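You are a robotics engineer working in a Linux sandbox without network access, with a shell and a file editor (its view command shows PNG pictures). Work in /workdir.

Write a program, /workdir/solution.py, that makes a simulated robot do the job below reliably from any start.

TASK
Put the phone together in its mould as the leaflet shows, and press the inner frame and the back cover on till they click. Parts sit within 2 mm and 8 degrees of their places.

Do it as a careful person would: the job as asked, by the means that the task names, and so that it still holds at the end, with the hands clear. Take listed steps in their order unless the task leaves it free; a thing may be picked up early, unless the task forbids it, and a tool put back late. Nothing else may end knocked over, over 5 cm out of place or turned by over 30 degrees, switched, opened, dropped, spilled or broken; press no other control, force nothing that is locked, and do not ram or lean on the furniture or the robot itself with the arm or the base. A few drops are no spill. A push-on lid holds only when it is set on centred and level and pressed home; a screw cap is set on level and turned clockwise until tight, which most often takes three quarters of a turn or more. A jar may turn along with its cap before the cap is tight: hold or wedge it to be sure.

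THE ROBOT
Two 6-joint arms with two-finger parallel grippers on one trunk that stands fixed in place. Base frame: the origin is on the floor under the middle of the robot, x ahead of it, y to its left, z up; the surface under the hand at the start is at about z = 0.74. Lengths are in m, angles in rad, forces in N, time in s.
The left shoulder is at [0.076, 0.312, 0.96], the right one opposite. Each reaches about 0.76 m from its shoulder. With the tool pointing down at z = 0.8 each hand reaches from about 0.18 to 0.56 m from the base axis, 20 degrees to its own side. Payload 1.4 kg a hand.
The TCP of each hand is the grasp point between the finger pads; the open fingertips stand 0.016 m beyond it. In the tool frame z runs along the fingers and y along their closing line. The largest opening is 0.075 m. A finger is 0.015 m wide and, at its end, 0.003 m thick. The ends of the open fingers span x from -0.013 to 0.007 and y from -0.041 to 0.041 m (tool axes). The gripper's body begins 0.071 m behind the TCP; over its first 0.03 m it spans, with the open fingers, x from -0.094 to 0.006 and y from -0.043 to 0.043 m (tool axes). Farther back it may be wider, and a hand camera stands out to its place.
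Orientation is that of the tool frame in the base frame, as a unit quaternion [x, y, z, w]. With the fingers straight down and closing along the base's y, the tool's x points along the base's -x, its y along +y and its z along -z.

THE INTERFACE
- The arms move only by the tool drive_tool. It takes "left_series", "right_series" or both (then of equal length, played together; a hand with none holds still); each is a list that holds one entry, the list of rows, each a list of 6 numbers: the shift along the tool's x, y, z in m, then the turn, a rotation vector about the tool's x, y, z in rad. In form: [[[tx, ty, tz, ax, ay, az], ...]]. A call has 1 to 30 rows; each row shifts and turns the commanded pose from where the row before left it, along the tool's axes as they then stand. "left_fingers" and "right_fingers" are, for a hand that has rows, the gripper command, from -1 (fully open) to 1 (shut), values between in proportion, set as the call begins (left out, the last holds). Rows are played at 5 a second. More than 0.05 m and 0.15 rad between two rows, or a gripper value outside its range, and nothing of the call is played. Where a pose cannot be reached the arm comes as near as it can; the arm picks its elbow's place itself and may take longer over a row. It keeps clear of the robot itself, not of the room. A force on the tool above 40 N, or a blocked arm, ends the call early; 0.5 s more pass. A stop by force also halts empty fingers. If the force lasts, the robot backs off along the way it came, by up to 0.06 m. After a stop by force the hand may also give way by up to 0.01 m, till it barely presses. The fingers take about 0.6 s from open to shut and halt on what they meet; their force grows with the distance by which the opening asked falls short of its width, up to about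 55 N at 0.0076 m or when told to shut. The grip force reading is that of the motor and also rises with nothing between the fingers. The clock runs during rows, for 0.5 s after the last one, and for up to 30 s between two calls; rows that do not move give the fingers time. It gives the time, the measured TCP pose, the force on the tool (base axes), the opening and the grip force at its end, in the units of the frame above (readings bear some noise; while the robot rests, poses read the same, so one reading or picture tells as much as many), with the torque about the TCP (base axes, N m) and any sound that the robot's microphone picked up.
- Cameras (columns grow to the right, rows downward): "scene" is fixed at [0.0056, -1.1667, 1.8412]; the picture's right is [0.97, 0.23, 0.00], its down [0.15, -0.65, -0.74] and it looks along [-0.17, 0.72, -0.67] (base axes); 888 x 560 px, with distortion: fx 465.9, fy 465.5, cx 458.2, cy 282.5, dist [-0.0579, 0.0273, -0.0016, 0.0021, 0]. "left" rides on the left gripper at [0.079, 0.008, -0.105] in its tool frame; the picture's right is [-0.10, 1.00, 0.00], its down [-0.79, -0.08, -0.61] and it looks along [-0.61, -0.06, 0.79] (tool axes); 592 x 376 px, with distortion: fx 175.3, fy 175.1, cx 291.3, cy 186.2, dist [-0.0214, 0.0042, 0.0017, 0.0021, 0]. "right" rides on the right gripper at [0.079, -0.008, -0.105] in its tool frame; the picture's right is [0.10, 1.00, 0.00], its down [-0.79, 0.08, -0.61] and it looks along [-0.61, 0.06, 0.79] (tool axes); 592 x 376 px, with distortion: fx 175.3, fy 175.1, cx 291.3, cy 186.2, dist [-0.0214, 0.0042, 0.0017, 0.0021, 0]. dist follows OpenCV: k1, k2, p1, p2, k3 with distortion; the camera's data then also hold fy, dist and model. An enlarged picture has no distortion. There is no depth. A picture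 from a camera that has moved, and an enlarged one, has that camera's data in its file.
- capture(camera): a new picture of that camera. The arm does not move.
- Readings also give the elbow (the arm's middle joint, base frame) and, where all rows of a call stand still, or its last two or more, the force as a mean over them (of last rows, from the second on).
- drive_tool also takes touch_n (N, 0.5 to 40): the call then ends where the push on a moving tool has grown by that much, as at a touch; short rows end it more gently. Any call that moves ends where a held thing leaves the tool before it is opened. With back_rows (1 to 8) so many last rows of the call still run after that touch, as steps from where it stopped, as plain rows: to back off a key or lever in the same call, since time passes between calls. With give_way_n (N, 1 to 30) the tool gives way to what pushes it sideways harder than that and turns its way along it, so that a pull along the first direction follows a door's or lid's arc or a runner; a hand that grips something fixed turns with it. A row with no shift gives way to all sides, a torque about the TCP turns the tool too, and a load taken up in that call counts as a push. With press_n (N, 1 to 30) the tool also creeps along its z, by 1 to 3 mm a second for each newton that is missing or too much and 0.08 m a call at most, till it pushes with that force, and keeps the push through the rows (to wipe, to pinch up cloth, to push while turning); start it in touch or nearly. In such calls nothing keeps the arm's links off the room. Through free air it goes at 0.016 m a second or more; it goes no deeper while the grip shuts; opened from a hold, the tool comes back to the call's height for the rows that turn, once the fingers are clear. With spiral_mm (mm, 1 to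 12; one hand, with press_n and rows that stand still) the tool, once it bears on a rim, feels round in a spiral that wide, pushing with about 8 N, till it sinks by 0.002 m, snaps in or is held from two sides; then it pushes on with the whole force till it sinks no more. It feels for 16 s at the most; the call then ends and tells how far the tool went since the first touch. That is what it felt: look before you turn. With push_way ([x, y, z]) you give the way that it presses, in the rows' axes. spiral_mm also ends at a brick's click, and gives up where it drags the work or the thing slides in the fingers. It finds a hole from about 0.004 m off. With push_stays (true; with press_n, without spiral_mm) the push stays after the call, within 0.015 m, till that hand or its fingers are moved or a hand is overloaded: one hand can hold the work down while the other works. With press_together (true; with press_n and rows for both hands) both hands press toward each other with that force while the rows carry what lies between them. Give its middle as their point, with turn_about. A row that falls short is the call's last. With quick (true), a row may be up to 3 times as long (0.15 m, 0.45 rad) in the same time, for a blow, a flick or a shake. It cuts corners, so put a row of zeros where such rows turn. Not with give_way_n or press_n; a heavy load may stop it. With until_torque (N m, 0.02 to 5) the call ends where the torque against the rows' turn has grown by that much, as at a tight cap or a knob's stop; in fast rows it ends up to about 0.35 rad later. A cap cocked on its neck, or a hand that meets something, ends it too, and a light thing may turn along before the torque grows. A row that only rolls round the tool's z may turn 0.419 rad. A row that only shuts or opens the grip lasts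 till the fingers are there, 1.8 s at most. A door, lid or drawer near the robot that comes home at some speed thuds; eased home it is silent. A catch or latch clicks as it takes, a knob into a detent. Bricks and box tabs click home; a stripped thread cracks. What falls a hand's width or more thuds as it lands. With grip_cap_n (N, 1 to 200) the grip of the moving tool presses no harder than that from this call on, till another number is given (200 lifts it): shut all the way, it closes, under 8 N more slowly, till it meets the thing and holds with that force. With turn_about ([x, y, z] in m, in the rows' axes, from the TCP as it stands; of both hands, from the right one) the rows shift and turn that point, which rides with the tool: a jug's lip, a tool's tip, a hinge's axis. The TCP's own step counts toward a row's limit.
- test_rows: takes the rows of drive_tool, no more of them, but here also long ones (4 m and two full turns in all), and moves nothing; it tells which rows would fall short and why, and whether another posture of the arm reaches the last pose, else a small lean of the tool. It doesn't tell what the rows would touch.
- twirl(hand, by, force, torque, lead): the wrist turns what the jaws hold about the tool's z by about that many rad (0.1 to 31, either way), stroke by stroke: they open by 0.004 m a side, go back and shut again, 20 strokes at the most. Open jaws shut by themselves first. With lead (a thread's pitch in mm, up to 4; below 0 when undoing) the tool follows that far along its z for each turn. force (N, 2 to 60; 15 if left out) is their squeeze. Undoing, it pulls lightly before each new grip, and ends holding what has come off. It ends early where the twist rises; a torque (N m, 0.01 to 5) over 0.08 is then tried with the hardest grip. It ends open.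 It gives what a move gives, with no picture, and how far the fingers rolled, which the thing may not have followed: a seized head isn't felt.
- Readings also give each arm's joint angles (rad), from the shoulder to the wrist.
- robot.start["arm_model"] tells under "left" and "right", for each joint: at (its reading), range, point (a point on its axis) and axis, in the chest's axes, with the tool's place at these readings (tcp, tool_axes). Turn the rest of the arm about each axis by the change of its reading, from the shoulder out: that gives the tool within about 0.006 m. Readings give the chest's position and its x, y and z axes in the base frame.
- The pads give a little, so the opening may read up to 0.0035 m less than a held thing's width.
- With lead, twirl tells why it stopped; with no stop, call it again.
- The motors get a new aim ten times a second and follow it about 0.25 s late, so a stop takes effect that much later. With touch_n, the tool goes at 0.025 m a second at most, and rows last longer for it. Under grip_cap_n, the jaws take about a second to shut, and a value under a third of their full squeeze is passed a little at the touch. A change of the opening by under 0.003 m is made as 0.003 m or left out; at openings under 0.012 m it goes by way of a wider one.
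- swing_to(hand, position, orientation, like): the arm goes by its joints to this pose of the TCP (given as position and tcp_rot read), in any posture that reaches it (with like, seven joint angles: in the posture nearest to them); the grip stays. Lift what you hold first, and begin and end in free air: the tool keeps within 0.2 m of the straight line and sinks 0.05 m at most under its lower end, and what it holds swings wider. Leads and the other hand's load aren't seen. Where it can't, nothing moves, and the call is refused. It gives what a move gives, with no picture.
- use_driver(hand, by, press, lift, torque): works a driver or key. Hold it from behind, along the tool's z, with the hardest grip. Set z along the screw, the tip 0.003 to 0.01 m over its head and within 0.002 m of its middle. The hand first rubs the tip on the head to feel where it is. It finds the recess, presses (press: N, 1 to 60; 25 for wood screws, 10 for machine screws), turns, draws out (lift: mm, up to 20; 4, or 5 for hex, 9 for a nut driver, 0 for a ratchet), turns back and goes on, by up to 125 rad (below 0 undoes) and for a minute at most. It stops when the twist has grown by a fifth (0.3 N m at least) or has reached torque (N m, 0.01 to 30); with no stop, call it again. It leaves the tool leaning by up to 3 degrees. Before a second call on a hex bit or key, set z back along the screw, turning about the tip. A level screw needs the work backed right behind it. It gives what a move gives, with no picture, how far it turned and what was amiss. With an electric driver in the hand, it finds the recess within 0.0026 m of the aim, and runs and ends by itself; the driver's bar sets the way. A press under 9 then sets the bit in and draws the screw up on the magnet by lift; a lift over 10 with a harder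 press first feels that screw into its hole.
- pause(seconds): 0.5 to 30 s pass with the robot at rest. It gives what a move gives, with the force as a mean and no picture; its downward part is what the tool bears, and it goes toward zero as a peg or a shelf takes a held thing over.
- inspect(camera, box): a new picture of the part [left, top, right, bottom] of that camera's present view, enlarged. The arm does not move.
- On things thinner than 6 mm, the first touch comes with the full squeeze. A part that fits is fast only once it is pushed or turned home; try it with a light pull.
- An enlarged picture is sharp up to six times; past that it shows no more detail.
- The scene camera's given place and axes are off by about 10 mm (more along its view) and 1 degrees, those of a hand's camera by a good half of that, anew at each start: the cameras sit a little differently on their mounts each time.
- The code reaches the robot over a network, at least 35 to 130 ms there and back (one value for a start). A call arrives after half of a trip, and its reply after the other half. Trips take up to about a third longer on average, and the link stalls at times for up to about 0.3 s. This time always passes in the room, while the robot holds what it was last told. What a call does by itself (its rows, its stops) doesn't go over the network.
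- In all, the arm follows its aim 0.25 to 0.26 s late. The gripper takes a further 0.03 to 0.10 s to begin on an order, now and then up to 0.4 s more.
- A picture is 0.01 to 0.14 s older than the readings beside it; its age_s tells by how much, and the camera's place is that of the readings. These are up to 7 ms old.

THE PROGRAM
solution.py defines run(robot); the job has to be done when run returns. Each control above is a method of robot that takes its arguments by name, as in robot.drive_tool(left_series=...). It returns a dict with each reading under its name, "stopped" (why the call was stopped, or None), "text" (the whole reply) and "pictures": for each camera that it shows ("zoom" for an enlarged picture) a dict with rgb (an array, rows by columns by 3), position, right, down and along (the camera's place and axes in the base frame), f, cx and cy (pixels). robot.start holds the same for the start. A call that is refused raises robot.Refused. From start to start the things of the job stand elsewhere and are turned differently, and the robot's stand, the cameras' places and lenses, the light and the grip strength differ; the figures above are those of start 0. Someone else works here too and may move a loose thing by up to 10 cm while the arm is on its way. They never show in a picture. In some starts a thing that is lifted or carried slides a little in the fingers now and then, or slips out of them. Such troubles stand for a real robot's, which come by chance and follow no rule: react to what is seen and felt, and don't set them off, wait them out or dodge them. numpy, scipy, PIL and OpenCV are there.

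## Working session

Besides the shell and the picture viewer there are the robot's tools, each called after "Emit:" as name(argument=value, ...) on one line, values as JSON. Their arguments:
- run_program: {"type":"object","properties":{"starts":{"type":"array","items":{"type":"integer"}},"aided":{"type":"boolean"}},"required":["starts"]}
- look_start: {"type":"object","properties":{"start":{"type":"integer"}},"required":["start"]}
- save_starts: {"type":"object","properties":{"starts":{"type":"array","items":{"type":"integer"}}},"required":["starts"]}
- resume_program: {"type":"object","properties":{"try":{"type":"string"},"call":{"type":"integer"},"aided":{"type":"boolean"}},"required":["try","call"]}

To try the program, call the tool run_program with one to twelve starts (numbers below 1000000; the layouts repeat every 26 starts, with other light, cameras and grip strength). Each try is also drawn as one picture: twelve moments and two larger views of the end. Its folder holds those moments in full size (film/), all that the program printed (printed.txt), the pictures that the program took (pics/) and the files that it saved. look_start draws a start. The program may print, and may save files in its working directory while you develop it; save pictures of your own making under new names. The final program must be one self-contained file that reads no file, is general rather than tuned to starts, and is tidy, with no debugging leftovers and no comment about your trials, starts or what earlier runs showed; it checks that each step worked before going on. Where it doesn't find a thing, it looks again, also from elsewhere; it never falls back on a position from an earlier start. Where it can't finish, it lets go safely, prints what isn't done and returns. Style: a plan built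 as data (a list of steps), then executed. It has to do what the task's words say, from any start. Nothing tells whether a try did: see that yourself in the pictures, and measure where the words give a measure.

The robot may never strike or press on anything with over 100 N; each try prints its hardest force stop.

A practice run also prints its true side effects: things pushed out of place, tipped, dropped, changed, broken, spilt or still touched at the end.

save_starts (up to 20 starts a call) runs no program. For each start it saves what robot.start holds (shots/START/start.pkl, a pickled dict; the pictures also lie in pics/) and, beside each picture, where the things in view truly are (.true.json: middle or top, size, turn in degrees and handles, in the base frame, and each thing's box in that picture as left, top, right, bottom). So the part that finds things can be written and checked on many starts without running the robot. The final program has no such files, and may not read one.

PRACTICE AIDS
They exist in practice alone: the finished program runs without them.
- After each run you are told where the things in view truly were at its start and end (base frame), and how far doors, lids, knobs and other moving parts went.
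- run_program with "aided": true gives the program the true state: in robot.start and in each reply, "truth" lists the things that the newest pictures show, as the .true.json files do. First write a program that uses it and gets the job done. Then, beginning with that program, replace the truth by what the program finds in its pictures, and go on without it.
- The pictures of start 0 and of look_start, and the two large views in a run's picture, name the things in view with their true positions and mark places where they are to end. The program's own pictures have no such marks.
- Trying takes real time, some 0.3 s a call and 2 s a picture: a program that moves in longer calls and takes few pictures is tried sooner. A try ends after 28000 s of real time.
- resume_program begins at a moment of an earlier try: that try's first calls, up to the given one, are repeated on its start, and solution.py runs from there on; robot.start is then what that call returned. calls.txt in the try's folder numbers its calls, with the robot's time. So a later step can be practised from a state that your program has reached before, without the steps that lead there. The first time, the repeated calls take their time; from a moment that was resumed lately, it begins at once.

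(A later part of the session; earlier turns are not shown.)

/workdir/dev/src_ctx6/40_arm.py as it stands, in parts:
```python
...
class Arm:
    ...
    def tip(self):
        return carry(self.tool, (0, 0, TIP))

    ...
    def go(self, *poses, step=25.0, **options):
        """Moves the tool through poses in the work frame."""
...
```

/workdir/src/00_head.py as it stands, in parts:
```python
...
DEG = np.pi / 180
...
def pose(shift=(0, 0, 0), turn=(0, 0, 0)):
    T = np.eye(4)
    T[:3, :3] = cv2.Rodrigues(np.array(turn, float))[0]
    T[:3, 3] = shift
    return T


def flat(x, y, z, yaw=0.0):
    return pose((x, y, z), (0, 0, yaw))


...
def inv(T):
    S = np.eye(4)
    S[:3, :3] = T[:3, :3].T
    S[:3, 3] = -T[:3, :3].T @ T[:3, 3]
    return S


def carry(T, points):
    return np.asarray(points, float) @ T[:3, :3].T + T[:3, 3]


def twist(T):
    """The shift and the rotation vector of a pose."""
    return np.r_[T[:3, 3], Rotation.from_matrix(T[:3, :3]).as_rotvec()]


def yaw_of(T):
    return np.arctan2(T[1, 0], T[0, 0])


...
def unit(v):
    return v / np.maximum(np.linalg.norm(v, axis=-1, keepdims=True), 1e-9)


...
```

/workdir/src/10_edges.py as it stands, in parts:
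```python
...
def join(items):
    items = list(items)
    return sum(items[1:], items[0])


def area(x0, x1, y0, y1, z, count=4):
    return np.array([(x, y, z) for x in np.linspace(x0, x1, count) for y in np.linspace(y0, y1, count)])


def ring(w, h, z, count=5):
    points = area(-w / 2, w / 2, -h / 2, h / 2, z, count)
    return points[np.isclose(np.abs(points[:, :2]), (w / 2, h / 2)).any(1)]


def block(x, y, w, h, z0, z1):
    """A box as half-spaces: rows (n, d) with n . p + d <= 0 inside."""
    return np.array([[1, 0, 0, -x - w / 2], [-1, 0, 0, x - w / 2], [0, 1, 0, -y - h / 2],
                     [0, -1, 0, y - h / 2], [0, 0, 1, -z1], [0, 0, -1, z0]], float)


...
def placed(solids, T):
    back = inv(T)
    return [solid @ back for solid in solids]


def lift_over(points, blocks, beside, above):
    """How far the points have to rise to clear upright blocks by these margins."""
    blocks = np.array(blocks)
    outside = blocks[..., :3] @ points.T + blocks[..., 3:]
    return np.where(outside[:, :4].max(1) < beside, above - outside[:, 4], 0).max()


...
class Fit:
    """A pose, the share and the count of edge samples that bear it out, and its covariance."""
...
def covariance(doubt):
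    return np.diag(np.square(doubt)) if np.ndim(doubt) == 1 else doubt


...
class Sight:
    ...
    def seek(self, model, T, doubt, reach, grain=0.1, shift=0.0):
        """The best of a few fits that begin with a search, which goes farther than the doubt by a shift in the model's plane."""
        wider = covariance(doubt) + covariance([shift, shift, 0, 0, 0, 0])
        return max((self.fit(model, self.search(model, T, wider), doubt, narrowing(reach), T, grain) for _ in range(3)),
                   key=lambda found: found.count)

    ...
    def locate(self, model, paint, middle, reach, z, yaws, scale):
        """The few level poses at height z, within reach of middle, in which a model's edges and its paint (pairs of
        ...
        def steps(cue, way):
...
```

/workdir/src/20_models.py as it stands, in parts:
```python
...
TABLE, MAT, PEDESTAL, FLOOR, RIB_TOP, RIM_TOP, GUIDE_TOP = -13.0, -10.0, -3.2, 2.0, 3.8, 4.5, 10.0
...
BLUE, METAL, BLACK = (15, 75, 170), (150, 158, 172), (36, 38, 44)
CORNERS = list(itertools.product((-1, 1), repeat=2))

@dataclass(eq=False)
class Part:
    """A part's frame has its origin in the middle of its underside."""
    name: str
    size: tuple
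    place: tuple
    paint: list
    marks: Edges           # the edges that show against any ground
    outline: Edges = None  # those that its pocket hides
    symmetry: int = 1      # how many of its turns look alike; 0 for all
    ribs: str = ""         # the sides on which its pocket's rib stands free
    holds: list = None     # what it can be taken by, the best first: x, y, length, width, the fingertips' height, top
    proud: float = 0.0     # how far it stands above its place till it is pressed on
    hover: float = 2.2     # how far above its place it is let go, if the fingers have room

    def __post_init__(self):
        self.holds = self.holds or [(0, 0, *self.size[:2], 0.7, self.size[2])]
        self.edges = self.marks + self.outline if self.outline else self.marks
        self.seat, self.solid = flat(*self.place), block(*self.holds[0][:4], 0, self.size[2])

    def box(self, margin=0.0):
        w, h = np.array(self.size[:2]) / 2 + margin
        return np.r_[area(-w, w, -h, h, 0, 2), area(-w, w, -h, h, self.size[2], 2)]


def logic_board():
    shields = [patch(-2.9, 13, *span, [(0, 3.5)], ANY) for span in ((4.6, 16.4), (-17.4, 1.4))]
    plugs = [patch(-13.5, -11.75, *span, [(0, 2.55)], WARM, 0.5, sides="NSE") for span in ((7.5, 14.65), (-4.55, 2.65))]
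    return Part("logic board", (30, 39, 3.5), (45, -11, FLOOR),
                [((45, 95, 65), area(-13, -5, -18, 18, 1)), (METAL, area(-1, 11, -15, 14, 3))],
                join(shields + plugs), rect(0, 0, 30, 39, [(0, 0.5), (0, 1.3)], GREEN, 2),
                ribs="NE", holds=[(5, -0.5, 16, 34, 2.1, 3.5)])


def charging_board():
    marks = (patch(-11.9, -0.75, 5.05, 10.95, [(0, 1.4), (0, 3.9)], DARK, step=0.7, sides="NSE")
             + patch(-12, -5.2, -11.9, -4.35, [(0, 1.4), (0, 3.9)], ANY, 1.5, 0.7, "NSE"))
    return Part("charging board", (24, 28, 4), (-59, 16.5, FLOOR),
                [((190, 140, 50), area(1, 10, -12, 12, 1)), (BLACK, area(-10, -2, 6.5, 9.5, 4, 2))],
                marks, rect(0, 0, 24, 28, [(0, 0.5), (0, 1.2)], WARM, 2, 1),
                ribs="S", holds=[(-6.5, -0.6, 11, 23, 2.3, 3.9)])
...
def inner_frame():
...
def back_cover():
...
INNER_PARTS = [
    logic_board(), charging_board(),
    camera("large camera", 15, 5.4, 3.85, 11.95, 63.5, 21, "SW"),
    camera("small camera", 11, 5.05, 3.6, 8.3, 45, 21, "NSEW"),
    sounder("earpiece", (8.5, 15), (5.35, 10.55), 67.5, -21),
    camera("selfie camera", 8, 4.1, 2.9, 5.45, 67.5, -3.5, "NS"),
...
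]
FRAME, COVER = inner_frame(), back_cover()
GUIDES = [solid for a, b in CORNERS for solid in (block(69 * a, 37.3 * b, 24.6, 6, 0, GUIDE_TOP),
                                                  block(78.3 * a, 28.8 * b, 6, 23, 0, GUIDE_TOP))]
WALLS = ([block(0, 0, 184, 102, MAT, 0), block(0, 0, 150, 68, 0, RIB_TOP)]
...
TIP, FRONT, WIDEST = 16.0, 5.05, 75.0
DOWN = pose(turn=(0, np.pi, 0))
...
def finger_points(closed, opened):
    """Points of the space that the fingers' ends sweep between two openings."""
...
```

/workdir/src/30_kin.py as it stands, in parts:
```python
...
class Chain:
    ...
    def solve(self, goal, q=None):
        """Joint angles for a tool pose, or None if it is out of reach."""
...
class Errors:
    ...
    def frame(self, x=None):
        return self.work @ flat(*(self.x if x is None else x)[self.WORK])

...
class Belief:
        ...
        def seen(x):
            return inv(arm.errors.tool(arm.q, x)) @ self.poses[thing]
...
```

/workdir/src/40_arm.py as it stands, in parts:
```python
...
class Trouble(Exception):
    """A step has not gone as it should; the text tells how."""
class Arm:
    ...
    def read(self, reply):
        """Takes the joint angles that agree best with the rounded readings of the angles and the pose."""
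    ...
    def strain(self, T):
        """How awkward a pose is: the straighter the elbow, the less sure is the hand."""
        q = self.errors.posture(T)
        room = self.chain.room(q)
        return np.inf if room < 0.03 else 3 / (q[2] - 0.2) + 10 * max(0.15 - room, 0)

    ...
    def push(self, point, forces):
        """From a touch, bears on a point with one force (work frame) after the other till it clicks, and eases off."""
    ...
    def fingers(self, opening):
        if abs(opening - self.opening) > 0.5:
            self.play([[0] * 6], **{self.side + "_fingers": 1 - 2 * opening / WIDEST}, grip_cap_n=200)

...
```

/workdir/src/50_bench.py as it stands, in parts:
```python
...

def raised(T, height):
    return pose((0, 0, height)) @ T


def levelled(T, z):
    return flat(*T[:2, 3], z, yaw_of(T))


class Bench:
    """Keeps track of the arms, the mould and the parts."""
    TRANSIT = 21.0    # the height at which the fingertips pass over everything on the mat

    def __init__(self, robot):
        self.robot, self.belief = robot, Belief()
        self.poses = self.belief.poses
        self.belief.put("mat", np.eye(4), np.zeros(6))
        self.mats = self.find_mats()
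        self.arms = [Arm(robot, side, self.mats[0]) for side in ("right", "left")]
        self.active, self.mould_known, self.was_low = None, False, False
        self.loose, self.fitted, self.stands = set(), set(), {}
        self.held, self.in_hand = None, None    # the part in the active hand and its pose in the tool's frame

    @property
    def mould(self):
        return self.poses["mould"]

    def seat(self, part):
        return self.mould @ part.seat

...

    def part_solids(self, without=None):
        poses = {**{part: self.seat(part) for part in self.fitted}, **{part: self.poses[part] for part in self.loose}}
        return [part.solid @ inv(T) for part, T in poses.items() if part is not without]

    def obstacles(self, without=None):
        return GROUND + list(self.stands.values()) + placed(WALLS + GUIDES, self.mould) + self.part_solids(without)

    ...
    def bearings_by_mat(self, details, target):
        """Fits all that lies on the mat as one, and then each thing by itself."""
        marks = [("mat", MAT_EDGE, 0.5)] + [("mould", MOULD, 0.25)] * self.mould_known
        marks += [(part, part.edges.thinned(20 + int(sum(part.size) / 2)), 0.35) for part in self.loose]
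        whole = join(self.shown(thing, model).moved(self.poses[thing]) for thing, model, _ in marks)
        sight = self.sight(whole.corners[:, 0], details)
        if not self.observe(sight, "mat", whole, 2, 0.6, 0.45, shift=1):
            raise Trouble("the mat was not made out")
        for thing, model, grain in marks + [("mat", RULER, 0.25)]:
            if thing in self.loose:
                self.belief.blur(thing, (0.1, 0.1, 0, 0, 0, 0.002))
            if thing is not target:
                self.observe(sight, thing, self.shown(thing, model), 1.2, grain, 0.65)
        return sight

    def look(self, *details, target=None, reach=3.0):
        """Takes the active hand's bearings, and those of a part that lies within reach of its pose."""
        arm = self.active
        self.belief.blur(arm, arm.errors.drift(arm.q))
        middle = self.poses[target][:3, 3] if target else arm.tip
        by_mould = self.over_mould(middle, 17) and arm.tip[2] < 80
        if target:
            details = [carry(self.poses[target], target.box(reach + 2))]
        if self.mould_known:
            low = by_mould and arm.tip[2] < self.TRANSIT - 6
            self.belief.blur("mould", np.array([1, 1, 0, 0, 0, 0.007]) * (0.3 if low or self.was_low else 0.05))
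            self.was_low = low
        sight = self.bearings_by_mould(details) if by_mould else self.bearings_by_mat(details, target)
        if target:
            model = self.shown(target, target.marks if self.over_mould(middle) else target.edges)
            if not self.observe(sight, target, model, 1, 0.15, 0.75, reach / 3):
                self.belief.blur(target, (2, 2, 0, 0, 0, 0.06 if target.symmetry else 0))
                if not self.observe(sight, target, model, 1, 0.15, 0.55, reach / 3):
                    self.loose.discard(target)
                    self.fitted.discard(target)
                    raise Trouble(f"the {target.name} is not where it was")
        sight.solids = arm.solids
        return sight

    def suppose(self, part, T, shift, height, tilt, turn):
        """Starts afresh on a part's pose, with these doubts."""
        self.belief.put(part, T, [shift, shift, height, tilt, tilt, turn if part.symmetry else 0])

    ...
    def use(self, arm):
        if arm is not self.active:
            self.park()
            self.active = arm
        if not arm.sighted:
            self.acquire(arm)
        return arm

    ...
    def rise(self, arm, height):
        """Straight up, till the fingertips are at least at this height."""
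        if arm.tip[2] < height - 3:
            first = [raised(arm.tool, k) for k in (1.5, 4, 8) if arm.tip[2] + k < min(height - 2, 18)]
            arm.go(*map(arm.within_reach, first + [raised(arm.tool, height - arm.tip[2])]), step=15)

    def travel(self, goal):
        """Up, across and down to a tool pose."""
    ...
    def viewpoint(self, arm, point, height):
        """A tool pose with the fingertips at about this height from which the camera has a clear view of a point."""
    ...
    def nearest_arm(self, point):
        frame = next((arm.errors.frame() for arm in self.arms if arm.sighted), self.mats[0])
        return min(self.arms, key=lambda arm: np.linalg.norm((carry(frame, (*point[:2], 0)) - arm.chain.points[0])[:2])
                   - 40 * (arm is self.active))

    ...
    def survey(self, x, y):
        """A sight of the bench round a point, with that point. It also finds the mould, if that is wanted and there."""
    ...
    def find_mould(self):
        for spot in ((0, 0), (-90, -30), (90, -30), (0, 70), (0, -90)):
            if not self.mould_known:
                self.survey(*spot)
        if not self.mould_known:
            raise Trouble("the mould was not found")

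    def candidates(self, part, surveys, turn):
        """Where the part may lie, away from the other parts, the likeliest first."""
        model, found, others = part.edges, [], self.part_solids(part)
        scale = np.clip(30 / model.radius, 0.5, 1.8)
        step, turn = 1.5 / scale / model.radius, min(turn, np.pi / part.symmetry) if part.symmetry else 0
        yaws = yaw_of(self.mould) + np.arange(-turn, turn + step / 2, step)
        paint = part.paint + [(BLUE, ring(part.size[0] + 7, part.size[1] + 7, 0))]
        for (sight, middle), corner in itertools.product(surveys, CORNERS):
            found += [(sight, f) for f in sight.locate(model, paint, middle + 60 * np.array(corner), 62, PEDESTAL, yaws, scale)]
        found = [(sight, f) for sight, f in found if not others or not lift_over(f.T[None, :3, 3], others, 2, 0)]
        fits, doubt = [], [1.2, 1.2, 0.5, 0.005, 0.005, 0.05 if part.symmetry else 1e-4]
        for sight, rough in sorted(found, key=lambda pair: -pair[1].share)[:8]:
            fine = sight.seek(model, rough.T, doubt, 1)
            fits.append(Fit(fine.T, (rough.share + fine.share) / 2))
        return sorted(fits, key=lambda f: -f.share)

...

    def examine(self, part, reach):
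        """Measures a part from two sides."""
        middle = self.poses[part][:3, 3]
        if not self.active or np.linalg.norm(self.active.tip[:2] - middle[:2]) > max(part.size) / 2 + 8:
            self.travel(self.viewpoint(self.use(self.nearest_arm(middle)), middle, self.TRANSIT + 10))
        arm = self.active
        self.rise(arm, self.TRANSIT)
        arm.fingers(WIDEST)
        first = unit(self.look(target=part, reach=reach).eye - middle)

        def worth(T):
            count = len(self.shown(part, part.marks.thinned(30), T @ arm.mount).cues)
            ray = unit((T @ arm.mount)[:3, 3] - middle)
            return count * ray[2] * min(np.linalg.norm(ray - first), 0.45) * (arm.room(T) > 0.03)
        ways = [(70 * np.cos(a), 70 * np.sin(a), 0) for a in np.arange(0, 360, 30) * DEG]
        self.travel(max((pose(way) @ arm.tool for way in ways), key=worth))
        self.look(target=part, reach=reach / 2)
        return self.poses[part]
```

```bash
cd /workdir; python3 - <<'EOF'
s=open('src/50_bench.py').read()
a=s.index('    def candidates(');b=s.index('    def examine(')
s=s[:a]+'''    def candidates(self, part, surveys, turn, height):
        """Where the part may lie, the likeliest first. Its turn and height may be off from those on its stand by so much."""
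        model, found = part.edges, []
        scale = np.clip(30 / model.radius, 0.5, 1.8)
        step, turn = 1.5 / scale / model.radius, min(turn, np.pi / part.symmetry) if part.symmetry else 0
        yaws = yaw_of(self.mould) + np.arange(-turn, turn + step / 2, step)
        paint = part.paint + [(BLUE, ring(part.size[0] + 7, part.size[1] + 7, 0))]
        for (sight, middle), corner in itertools.product(surveys, CORNERS):
            found += [(sight, f) for f in sight.locate(model, paint, middle + 60 * np.array(corner), 62, PEDESTAL, yaws, scale)]
        others = [T[:2, 3] for other, T in self.known_parts().items() if other is not part]
        found = [(sight, f) for sight, f in found if all(np.linalg.norm(f.T[:2, 3] - other) > 5 for other in others)]
        fits = []
        for sight, rough in sorted(found, key=lambda pair: -pair[1].share)[:8]:
            ray = rough.T[:3, :3].T @ unit(sight.eye - rough.T[:3, 3])
            along = np.r_[ray * height / ray[2], 0, 0, 0]
            doubt = covariance([1.2, 1.2, 0.1, 0.005, 0.005, 0.05 if part.symmetry else 1e-4]) + np.outer(along, along)
            fine = sight.seek(model, rough.T, doubt, 1)
            if all(np.linalg.norm(fine.T[:2, 3] - f.T[:2, 3]) > 3 for f in fits):
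                fits.append(Fit(fine.T, (rough.share + fine.share) / 2))
        return sorted(fits, key=lambda f: -f.share)

    def take_stock(self):
        """Finds the mould, and the parts that lie on their stands."""
        surveys = [self.survey(*spot) for spot in self.SPOTS[0]]
        self.find_mould()
        for part in sorted(PARTS, key=lambda part: -np.prod(part.size)):
            found = self.candidates(part, surveys, 12 * DEG, 0.3)
            if found and found[0].share > 0.6:
                self.suppose(part, levelled(found[0].T, PEDESTAL), 1, 0, 0, 0.03)
                self.stands[part] = block(0, 0, *np.multiply(part.size[:2], 0.75), MAT - PEDESTAL, 0) @ inv(self.poses[part])
                self.loose.add(part)

    def find(self, part):
        """Looks for a part that may lie anyhow: first round where it was last, then all over the mat."""
        last, barren = [[self.poses[part][:2, 3]]] if part in self.poses else [], []
        for spots in last + self.SPOTS:
            surveys = [self.survey(*spot) for spot in spots]
            self.find_mould()
            for found in self.candidates(part, surveys, np.pi, 6)[:2]:
                if found.share > 0.45 and all(np.linalg.norm(found.T[:2, 3] - spot) > 4 for spot in barren):
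                    barren.append(found.T[:2, 3])
                    if self.confirm(part, found.T):
                        return
        raise Trouble(f"the {part.name} was not found")

    def confirm(self, part, T):
        """Whether a close look bears out that the part lies near T; if so, it is taken to lie where it was seen."""
        self.suppose(part, T, 2.5, 5, 0.08, 0.05)
        try:
            T = self.examine(part, 4)
        except Trouble:
            return False
        level = min((TABLE, MAT, PEDESTAL, 0), key=lambda z: abs(z - T[2, 3]))
        if abs(level - T[2, 3]) < 1.4 and lies_flat(part, T):
            self.suppose(part, levelled(T, level), 1, 0, 0, 0.02)
        self.loose.add(part)
        return True

'''+s[b:]
s=s.replace('''    def part_solids(self, without=None):
        poses = {**{part: self.seat(part) for part in self.fitted}, **{part: self.poses[part] for part in self.loose}}
        return [part.solid @ inv(T) for part, T in poses.items() if part is not without]
''','''    def known_parts(self):
        return {part: self.seat(part) if part in self.fitted else self.poses[part]
                for part in PARTS if part in self.fitted | self.loose}

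    def part_solids(self, without=None):
        return [part.solid @ inv(T) for part, T in self.known_parts().items() if part is not without]
''')
s=s.replace('''for part in self.loose]
        whole''','''for part in PARTS if part in self.loose]
        whole''')
s=s.replace('''over everything on the mat
''','''over everything on the mat
    SPOTS = [[(0, 0), (-140, 0), (140, 0)], [(-190, -90), (0, -90), (190, -90)], [(190, 90), (0, 90), (-190, 90)]]
''')
s=s.replace('''class Bench:''','''def lies_flat(part, T):
    return np.abs(T[2, :2]) @ part.size[:2] < 1.5


class Bench:''')
open('src/50_bench.py','w').write(s)
s=open('src/20_models.py').read()
s=s.replace('''FRAME, COVER = inner_frame(), back_cover()
''','''FRAME, COVER = inner_frame(), back_cover()
PARTS = INNER_PARTS + [FRAME, COVER]
''')
open('src/20_models.py','w').write(s)

s=open('src/60_job.py').read()
a=s.index('@dataclass\nclass Grip')
s=s[:a]+'''@dataclass
class Grip:
    """In a part's frame: spot, level between the fingertips with y across the jaws, and the tool's pose there."""
    spot: np.ndarray
    tool: np.ndarray
    width: float
    depth: float
    cost: float
    arm: Arm = None


def leaning(pitch, roll=0.0, width=0.0):
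    """A tool pose over the origin that leans forward and aside, with the higher fingertip level with it."""
    return (pose((8 * np.sin(pitch), 0, FRONT * np.sin(pitch) - width / 2 * abs(np.sin(roll))), (roll, 0, 0))
            @ pose(turn=(0, -pitch, 0)) @ pose((0, 0, TIP)) @ DOWN)


def lean_cost(degrees):
    return 0.06 * degrees + 0.004 * degrees ** 2


def grips(part):
    """All ways of taking a part, each with how awkward it is."""
    for (rank, (x, y, *size, low, top)), quarter in itertools.product(enumerate(part.holds), range(4)):
        length, width = size[quarter % 2], size[1 - quarter % 2]
        if width > WIDEST - 4.5 or rank and quarter % 2 == 0:
            continue
        for pitch, roll in itertools.product(range(0, 37, 3), (0, -2, 2, -4, 4) if width > 50 else (0,)):
            lean = leaning(pitch * DEG, roll * DEG, width)
            for share in np.linspace(-0.4, 0.4, 9):
                spot = flat(x, y, low, quarter * np.pi / 2) @ pose((share * length, 0, 0))
                cost = lean_cost(pitch) + 0.5 * abs(roll) + 6 * abs(share) + (width > 69) + 4 * rank
                yield Grip(spot, spot @ lean, width, top - low, cost)


class Hands(Bench):
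    """Carries out the steps. Each goes on from wherever an earlier attempt at it has left things."""
    SPARE = 4.0    # the least by which the fingers open wider than a part that they go for

    # -- choosing a grip

    def lying(self, part):
        """The pose of a loose part, without a tilt that is too slight to be sure of."""
        T = self.poses[part]
        return levelled(T, T[2, 3]) if lies_flat(part, T) else T

    def lift_at_part(self, part, grip, spare, solids):
        points = finger_points(grip.width, min(grip.width + spare, WIDEST))
        return lift_over(carry(self.lying(part) @ grip.tool, points), solids, 0.5, 0.35)

    def lift_at_seat(self, part, tool, width, spare, solids):
        """How far above its seat the fingers can open round a part. tool: their pose in the part's frame."""
        points = finger_points(width, min(width + spare, WIDEST))
        return max(lift_over(carry(self.seat(part) @ tool, points), solids, 0.6, 0.6), part.hover)

    def choose_grip(self, part):
        options, solids = [], self.obstacles(part)
        for grip in grips(part):
            lift = self.lift_at_part(part, grip, self.SPARE, solids)
            if grip.depth - lift > 0.7:
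                grip.spot, grip.tool = raised(grip.spot, lift), raised(grip.tool, lift)
                grip.cost += 4 * lift + self.lift_at_seat(part, grip.tool, grip.width, 2.5, solids)
                options.append(grip)
        best = Grip(None, None, 0, 0, np.inf)
        for grip, arm in itertools.product(sorted(options, key=lambda grip: grip.cost), self.arms):
            cost = grip.cost + 0.3 * (arm is not self.active)
            for T, weight in ((self.lying(part), 0.6), (self.seat(part), 1)):
                if cost + 2 < best.cost:
                    cost += weight * arm.strain(raised(T @ grip.tool, 12))
                else:
                    cost = np.inf
            if cost < best.cost:
                best = replace(grip, cost=cost, arm=arm)
        if not best.arm:
            self.loose.remove(part)
            raise Trouble(f"there is no way to take the {part.name}")
        return best

    # -- taking and putting

    def home_in(self, aim, points, tolerance, look):
        """Hops till a look bears out that points lie within tolerance of where they belong. aim() gives
        the pose that is wanted for their frame, and how that frame rides with the tool."""
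        arm = self.active

        def miss():
            goal, riding = aim()
            return (np.abs(carry(inv(goal) @ arm.tool @ riding, points) - points) / tolerance).max()

        def wanted(height):
            goal, riding = aim()
            return raised(goal, height) @ inv(riding)
        arm.go(wanted(8), step=7)
        arm.hop(wanted(4))
        look()
        for count in range(48):
            arm.hop(wanted(0))
            limit = 1 + count / 70
            if miss() < limit or count % 10 == 9:
                look()
                if miss() < 1.25 * limit:
                    return
        raise Trouble("the hand did not come to rest where it should")

    def pick(self, part):
        grip, solids = self.choose_grip(part), self.obstacles(part)
        arm, tips = self.use(grip.arm), inv(grip.tool) @ grip.spot
        self.travel(at_transit(self.lying(part) @ grip.tool))
        spare = next((s for s in (20, 14, 10, 7) if self.lift_at_part(part, grip, s + 3, solids) < 0.1), self.SPARE)
        arm.fingers(min(grip.width + spare, WIDEST))
        self.look(target=part, reach=5)
        self.home_in(lambda: (self.lying(part) @ grip.spot, tips), area(-3, 3, -grip.width / 2, grip.width / 2, 0, 2),
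                     (1.1 + grip.width / 50, 0.8 + grip.width / 100, 0.5), lambda: self.look(target=part))
        T = self.lying(part)
        self.loose.remove(part)
        arm.grip()
        if abs(arm.opening + 1 - grip.width) > 1.5:
            raise Trouble(f"the fingers did not shut on the {part.name}")
        self.suppose(part, T, 1, *((0.05, 0.01) if lies_flat(part, T) else (0.5, 0.08)), 0.04)
        sight = self.look(target=part)
        self.held, self.grip, self.in_hand = part, grip, inv(arm.tool) @ self.poses[part]
        self.held_view = self.view_of_held(sight).T

    def view_of_held(self, sight):
        """How the held part seems to have slid and turned about the fingertips."""
        tips = pose((0, 0, TIP))
        model, T = self.held.marks.moved(inv(tips) @ self.in_hand), self.active.tool @ tips
        found = sight.seek(model, T, [1.2, 0.05, 1.2, 0.002, 0.03, 0.002], 0.8)
        return replace(found, T=inv(T) @ found.T)

    def see_held(self):
        """Takes bearings, and keeps track of the part in the fingers."""
        tips = pose((0, 0, TIP))
        sight = self.look(carry(self.active.tool @ self.in_hand, self.held.box(4)))
        found = self.view_of_held(sight)
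        if found.share < 0.45 or not self.holding():
            raise Trouble(f"the {self.held.name} has slipped")
        change = found.T @ inv(self.held_view)
        doubt = 2 * found.doubt + covariance([0.1, 0.1, 0.1, 0.005, 0.005, 0.005])
        if twist(change) @ np.linalg.solve(doubt, twist(change)) > 16:
            self.in_hand = tips @ change @ inv(tips) @ self.in_hand
            self.held_view = self.view_of_held(sight).T

    def holding(self):
        return abs(self.active.opening + 1 - self.grip.width) < 2

    def place(self, part):
        arm, width = self.active, self.grip.width
        self.travel(at_transit(self.seat(part) @ inv(self.in_hand)))
        self.see_held()

        def lift(spare=2.5):
            return self.lift_at_seat(part, inv(self.in_hand), width, spare, self.obstacles(part))
        self.home_in(lambda: (raised(self.seat(part), lift() + 0.3), self.in_hand), part.box()[:4],
                     (0.8, 0.8, 1.3) if part.proud else (0.45, 0.45, 1.0), self.see_held)
        self.let_go(next((spare for spare in (8, 5) if lift(spare + 2) <= lift()), 2))
        self.fitted.add(part)
        for arm in self.arms:
            arm.clicks = 0

    def let_go(self, spare):
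        self.poses[self.held], self.held = self.active.tool @ self.in_hand, None
        self.active.fingers(min(np.ceil(self.grip.width + spare), WIDEST))

    def put_back(self):
        """Sets the held part down where it was taken."""
        arm, tool = self.active, self.poses[self.held] @ inv(self.in_hand)
        self.travel(at_transit(tool))
        arm.go(raised(tool, 6), step=7)
        arm.hop(raised(tool, 1))
        self.let_go(8)

    # -- seeing parts home

    def offset(self, part):
        """Measures a part in the mould: its pose relative to its seat."""
        self.suppose(part, raised(self.seat(part), part.proud), 1, 1,
                     min(2 / min(part.size[:2]), 0.15), min(1 / max(part.size), 0.06))
        T = self.examine(part, 3)
        return inv(self.seat(part)) @ T

    def bear_on(self, part, point, opening, forces, least_pitch):
        """Sets the fingertips on a point in the frame of a part's seat, and pushes with forces given in that frame."""
        options, guides = [], placed(GUIDES, self.mould)
        for arm, quarter, pitch in itertools.product(self.arms, range(0, 4, 2 if opening else 1), range(least_pitch, 34, 3)):
            tool = flat(*point, quarter * np.pi / 2) @ pose((FRONT - 8 * np.sin(pitch * DEG), 0, 0)) @ leaning(pitch * DEG)
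            T = self.seat(part) @ tool
            cost = lean_cost(pitch) + arm.strain(raised(T, 12)) + 0.3 * (arm is not self.active)
            options.append((cost + 5 * lift_over(carry(T, finger_points(opening, opening)), guides, 0.8, 0.5), arm, tool))
        _, arm, tool = min(options, key=lambda option: option[0])
        self.use(arm)
        self.travel(at_transit(self.seat(part) @ tool))
        arm.fingers(opening)
        self.look()
        touch = inv(tool) @ pose(point)
        self.home_in(lambda: (self.seat(part) @ pose(np.add(point, (0, 0, 1.5))), touch),
                     area(0, 0, -opening / 2, opening / 2, 0, 2), (1, 0.8, 1.5), self.look)
        arm.go(raised(self.seat(part) @ tool, -1), step=1.5, free=False)
        arm.push(carry(self.seat(part), point), np.array(forces) @ self.mould[:3, :3].T)
        self.rise(arm, self.TRANSIT)

    def coax(self, part, offset):
        """With the shut fingers on its top, slides a part that rests on a rib toward its seat."""
        x, y, *_, top = part.holds[-1]
        way = -unit(offset[:2, 3])
        self.bear_on(part, carry(offset, (x, y, top)), 0, [(0, 0, -5), (*(4.5 * way), -6), (0, 0, -7)], 9)

    def secure(self, part):
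        """Makes sure that a part that was let go over its place lies in it."""
        for attempt in range(3):
            offset, corners = self.offset(part), part.box()[:4]
            moved = carry(offset, corners) - corners - (0, 0, part.proud)
            aside, above = np.abs(moved[:, :2]).max(), moved[:, 2].max()
            if max(aside, above) < 1.1 + 0.2 * attempt:
                return
            if aside > 5 or attempt == 2:
                break
            self.coax(part, offset)
        self.fitted.remove(part)
        self.loose.add(part)
        raise Trouble(f"the {part.name} does not lie in its place")

    # -- the steps

    def lay(self, part):
        self.find_mould()
        if part not in self.fitted:
            if part is not self.held:
                if part not in self.loose:
                    self.find(part)
                self.pick(part)
            self.place(part)
        self.secure(part)

    def check(self, *parts):
        """Looks once more at parts that lie in the mould, and sees to those that no longer seem to be in place."""
        self.find_mould()
        middle = self.mould[:3, 3]
        self.travel(self.viewpoint(self.use(self.nearest_arm(middle)), middle, 60))
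        self.active.fingers(WIDEST)
        sight = self.look(*[carry(self.mould, area(x - 27, x + 27, -32, 32, RIB_TOP, 2)) for x in (-48, 0, 50)])
        for part in parts:
            found = sight.seek(part.marks, self.seat(part), [0.8, 0.8, 0.05, 0.005, 0.005, 0.02 if part.symmetry else 1e-4], 0.8)
            if part not in self.fitted or found.share < 0.55 or np.abs((found.T - self.seat(part))[:2, 3]).max() > 1.2:
                self.lay(part)

    def press(self, part, opening):
        """Presses a part on in its middle, with the fingers so far apart."""
        self.find_mould()
        if not any(arm.clicks for arm in self.arms):
            self.bear_on(part, (0, 0, part.size[2] + part.proud), opening, [(0, 0, -force) for force in (16, 24, 30, 34, 37)], 0)
        if not any(arm.clicks for arm in self.arms):
            raise Trouble(f"the {part.name} has not clicked")

    def recover(self, attempt):
        """Gets the active hand clear after trouble. It keeps a part that is still in its grip, but not for long."""
        arm = self.active
        if not arm or not arm.sighted:
            return
        if self.held and not self.holding():
            self.let_go(self.SPARE)
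        if not self.held and arm.tip[2] < self.TRANSIT - 3 and arm.opening > 3:
            arm.fingers(min(arm.opening + 4, WIDEST))
        self.rise(arm, self.TRANSIT)
        if self.held and attempt % 3 == 2:
            self.put_back()
            self.rise(arm, self.TRANSIT)


# ---------------------------------------------------------------- the job

@dataclass
class Step:
    text: str
    action: object
    arguments: tuple = ()


PLAN = [
    Step("find the mould and the parts", Hands.take_stock),
    *[Step(f"lay the {part.name} in", Hands.lay, (part,)) for part in INNER_PARTS],
    Step("check the inner parts", Hands.check, tuple(INNER_PARTS)),
    Step("lay the inner frame on", Hands.lay, (FRAME,)),
    Step("press the inner frame on", Hands.press, (FRAME, 63.5)),
    Step("lay the back cover on", Hands.lay, (COVER,)),
    Step("press the back cover on", Hands.press, (COVER, 0)),
]
ATTEMPTS = 9


def succeeds(robot, action, *arguments):
    try:
        action(*arguments)
    except (Trouble, robot.Refused, np.linalg.LinAlgError) as trouble:
        print("Trouble:", trouble)
        return False
    return True


def carry_out(robot, hands, step):
    for attempt in range(ATTEMPTS):
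        if succeeds(robot, step.action, hands, *step.arguments):
            return True
        succeeds(robot, hands.recover, attempt)
    return False


def run(robot):
    hands, left = Hands(robot), list(PLAN)
    for arm in hands.arms:
        hands.active = arm
        succeeds(robot, hands.park)
    while left and carry_out(robot, hands, left[0]):
        left.pop(0)
    if hands.held and not succeeds(robot, hands.put_back):
        succeeds(robot, hands.let_go, 8)
    succeeds(robot, hands.park)
    print("Not done: " + "; ".join(step.text for step in left) if left else "The phone is put together.")
'''
s=s.replace('self.TRANSIT','TRANSIT')
open('src/60_job.py','w').write(s)
s=open('src/50_bench.py').read()
s=s.replace('''    TRANSIT = 21.0    # the height at which the fingertips pass over everything on the mat
''','').replace('self.TRANSIT','TRANSIT')
s=s.replace('''def raised(T, height):
    return pose((0, 0, height)) @ T
''','''TRANSIT = 21.0    # the height at which the fingertips pass over everything on the mat


def raised(T, height):
    return pose((0, 0, height)) @ T


def at_transit(tool):
    return raised(tool, TRANSIT - carry(tool, (0, 0, TIP))[2])
''')
s=s.replace('''        self.held, self.in_hand = None, None    # the part in the active hand and its pose in the tool's frame
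''','''        # The part in the active hand, how it was taken, its pose in the tool's frame, and how it then looked.
        self.held = self.grip = self.in_hand = self.held_view = None
''')
open('src/50_bench.py','w').write(s)
EOF
sed -n '/^def show/,$p' src/90_dev.py | head -5; sed -n '/def acquire/,/def blinds/p' src/50_bench.py
```

```text
def show(w):
    if isinstance(w, (float, np.floating)):
        return "%.2f" % w
    if isinstance(w, np.ndarray) and w.shape == (6,):
        return "[" + " ".join("%.2f" % v for v in w * D6) + "]"
    def acquire(self, arm):
        """Finds the mat with this arm's camera, and how that camera sits."""
        known, calibrated = [other.errors.frame() for other in self.arms if other.sighted], False
        for point, frame in itertools.product(((0, 0), (70, -40), (-70, -40), (0, 60)), known + self.mats):
            arm.errors = Errors(arm.chain, frame)
            arm.go(self.viewpoint(arm, point, 150))
            calibrated = calibrated or arm.calibrate()
            arm.fingers(WIDEST)
            eye = inv(arm.tool @ arm.mount)
            sight = Sight([arm.picture(carry(eye, area(-330, 330, -220, 220, MAT)))], eye, arm.solids)
            rough = sight.locate(MAT_EDGE, MAT_PAINT, np.zeros(2), 150, 0, np.arange(-20, 21) * DEG, 0.12)[0].T
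            starts = [rough @ pose((x, y, 0)) for x in range(-70, 71, 35) for y in (-35, 0, 35)] + [np.eye(4)]
            found = max((sight.fit(MAT_EDGE, T, [30, 30, 10, 0.04, 0.04, 0.1], narrowing(25, 0.8), grain=0.5)
                         for T in starts), key=lambda f: f.count)
            if calibrated and found.share > 0.85 and found.count > 150:
                arm.errors, arm.sighted = Errors(arm.chain, levelled(frame @ found.T, frame[2, 3])), True
                self.belief.reset(arm, Errors.DOUBT)
                self.belief.expect(arm, "mat")
                self.belief.learn(arm, "mat", arm.mount @ eye @ found.T, found.doubt)
                return
        raise Trouble("the mat was not found")

    def blinds(self):
```

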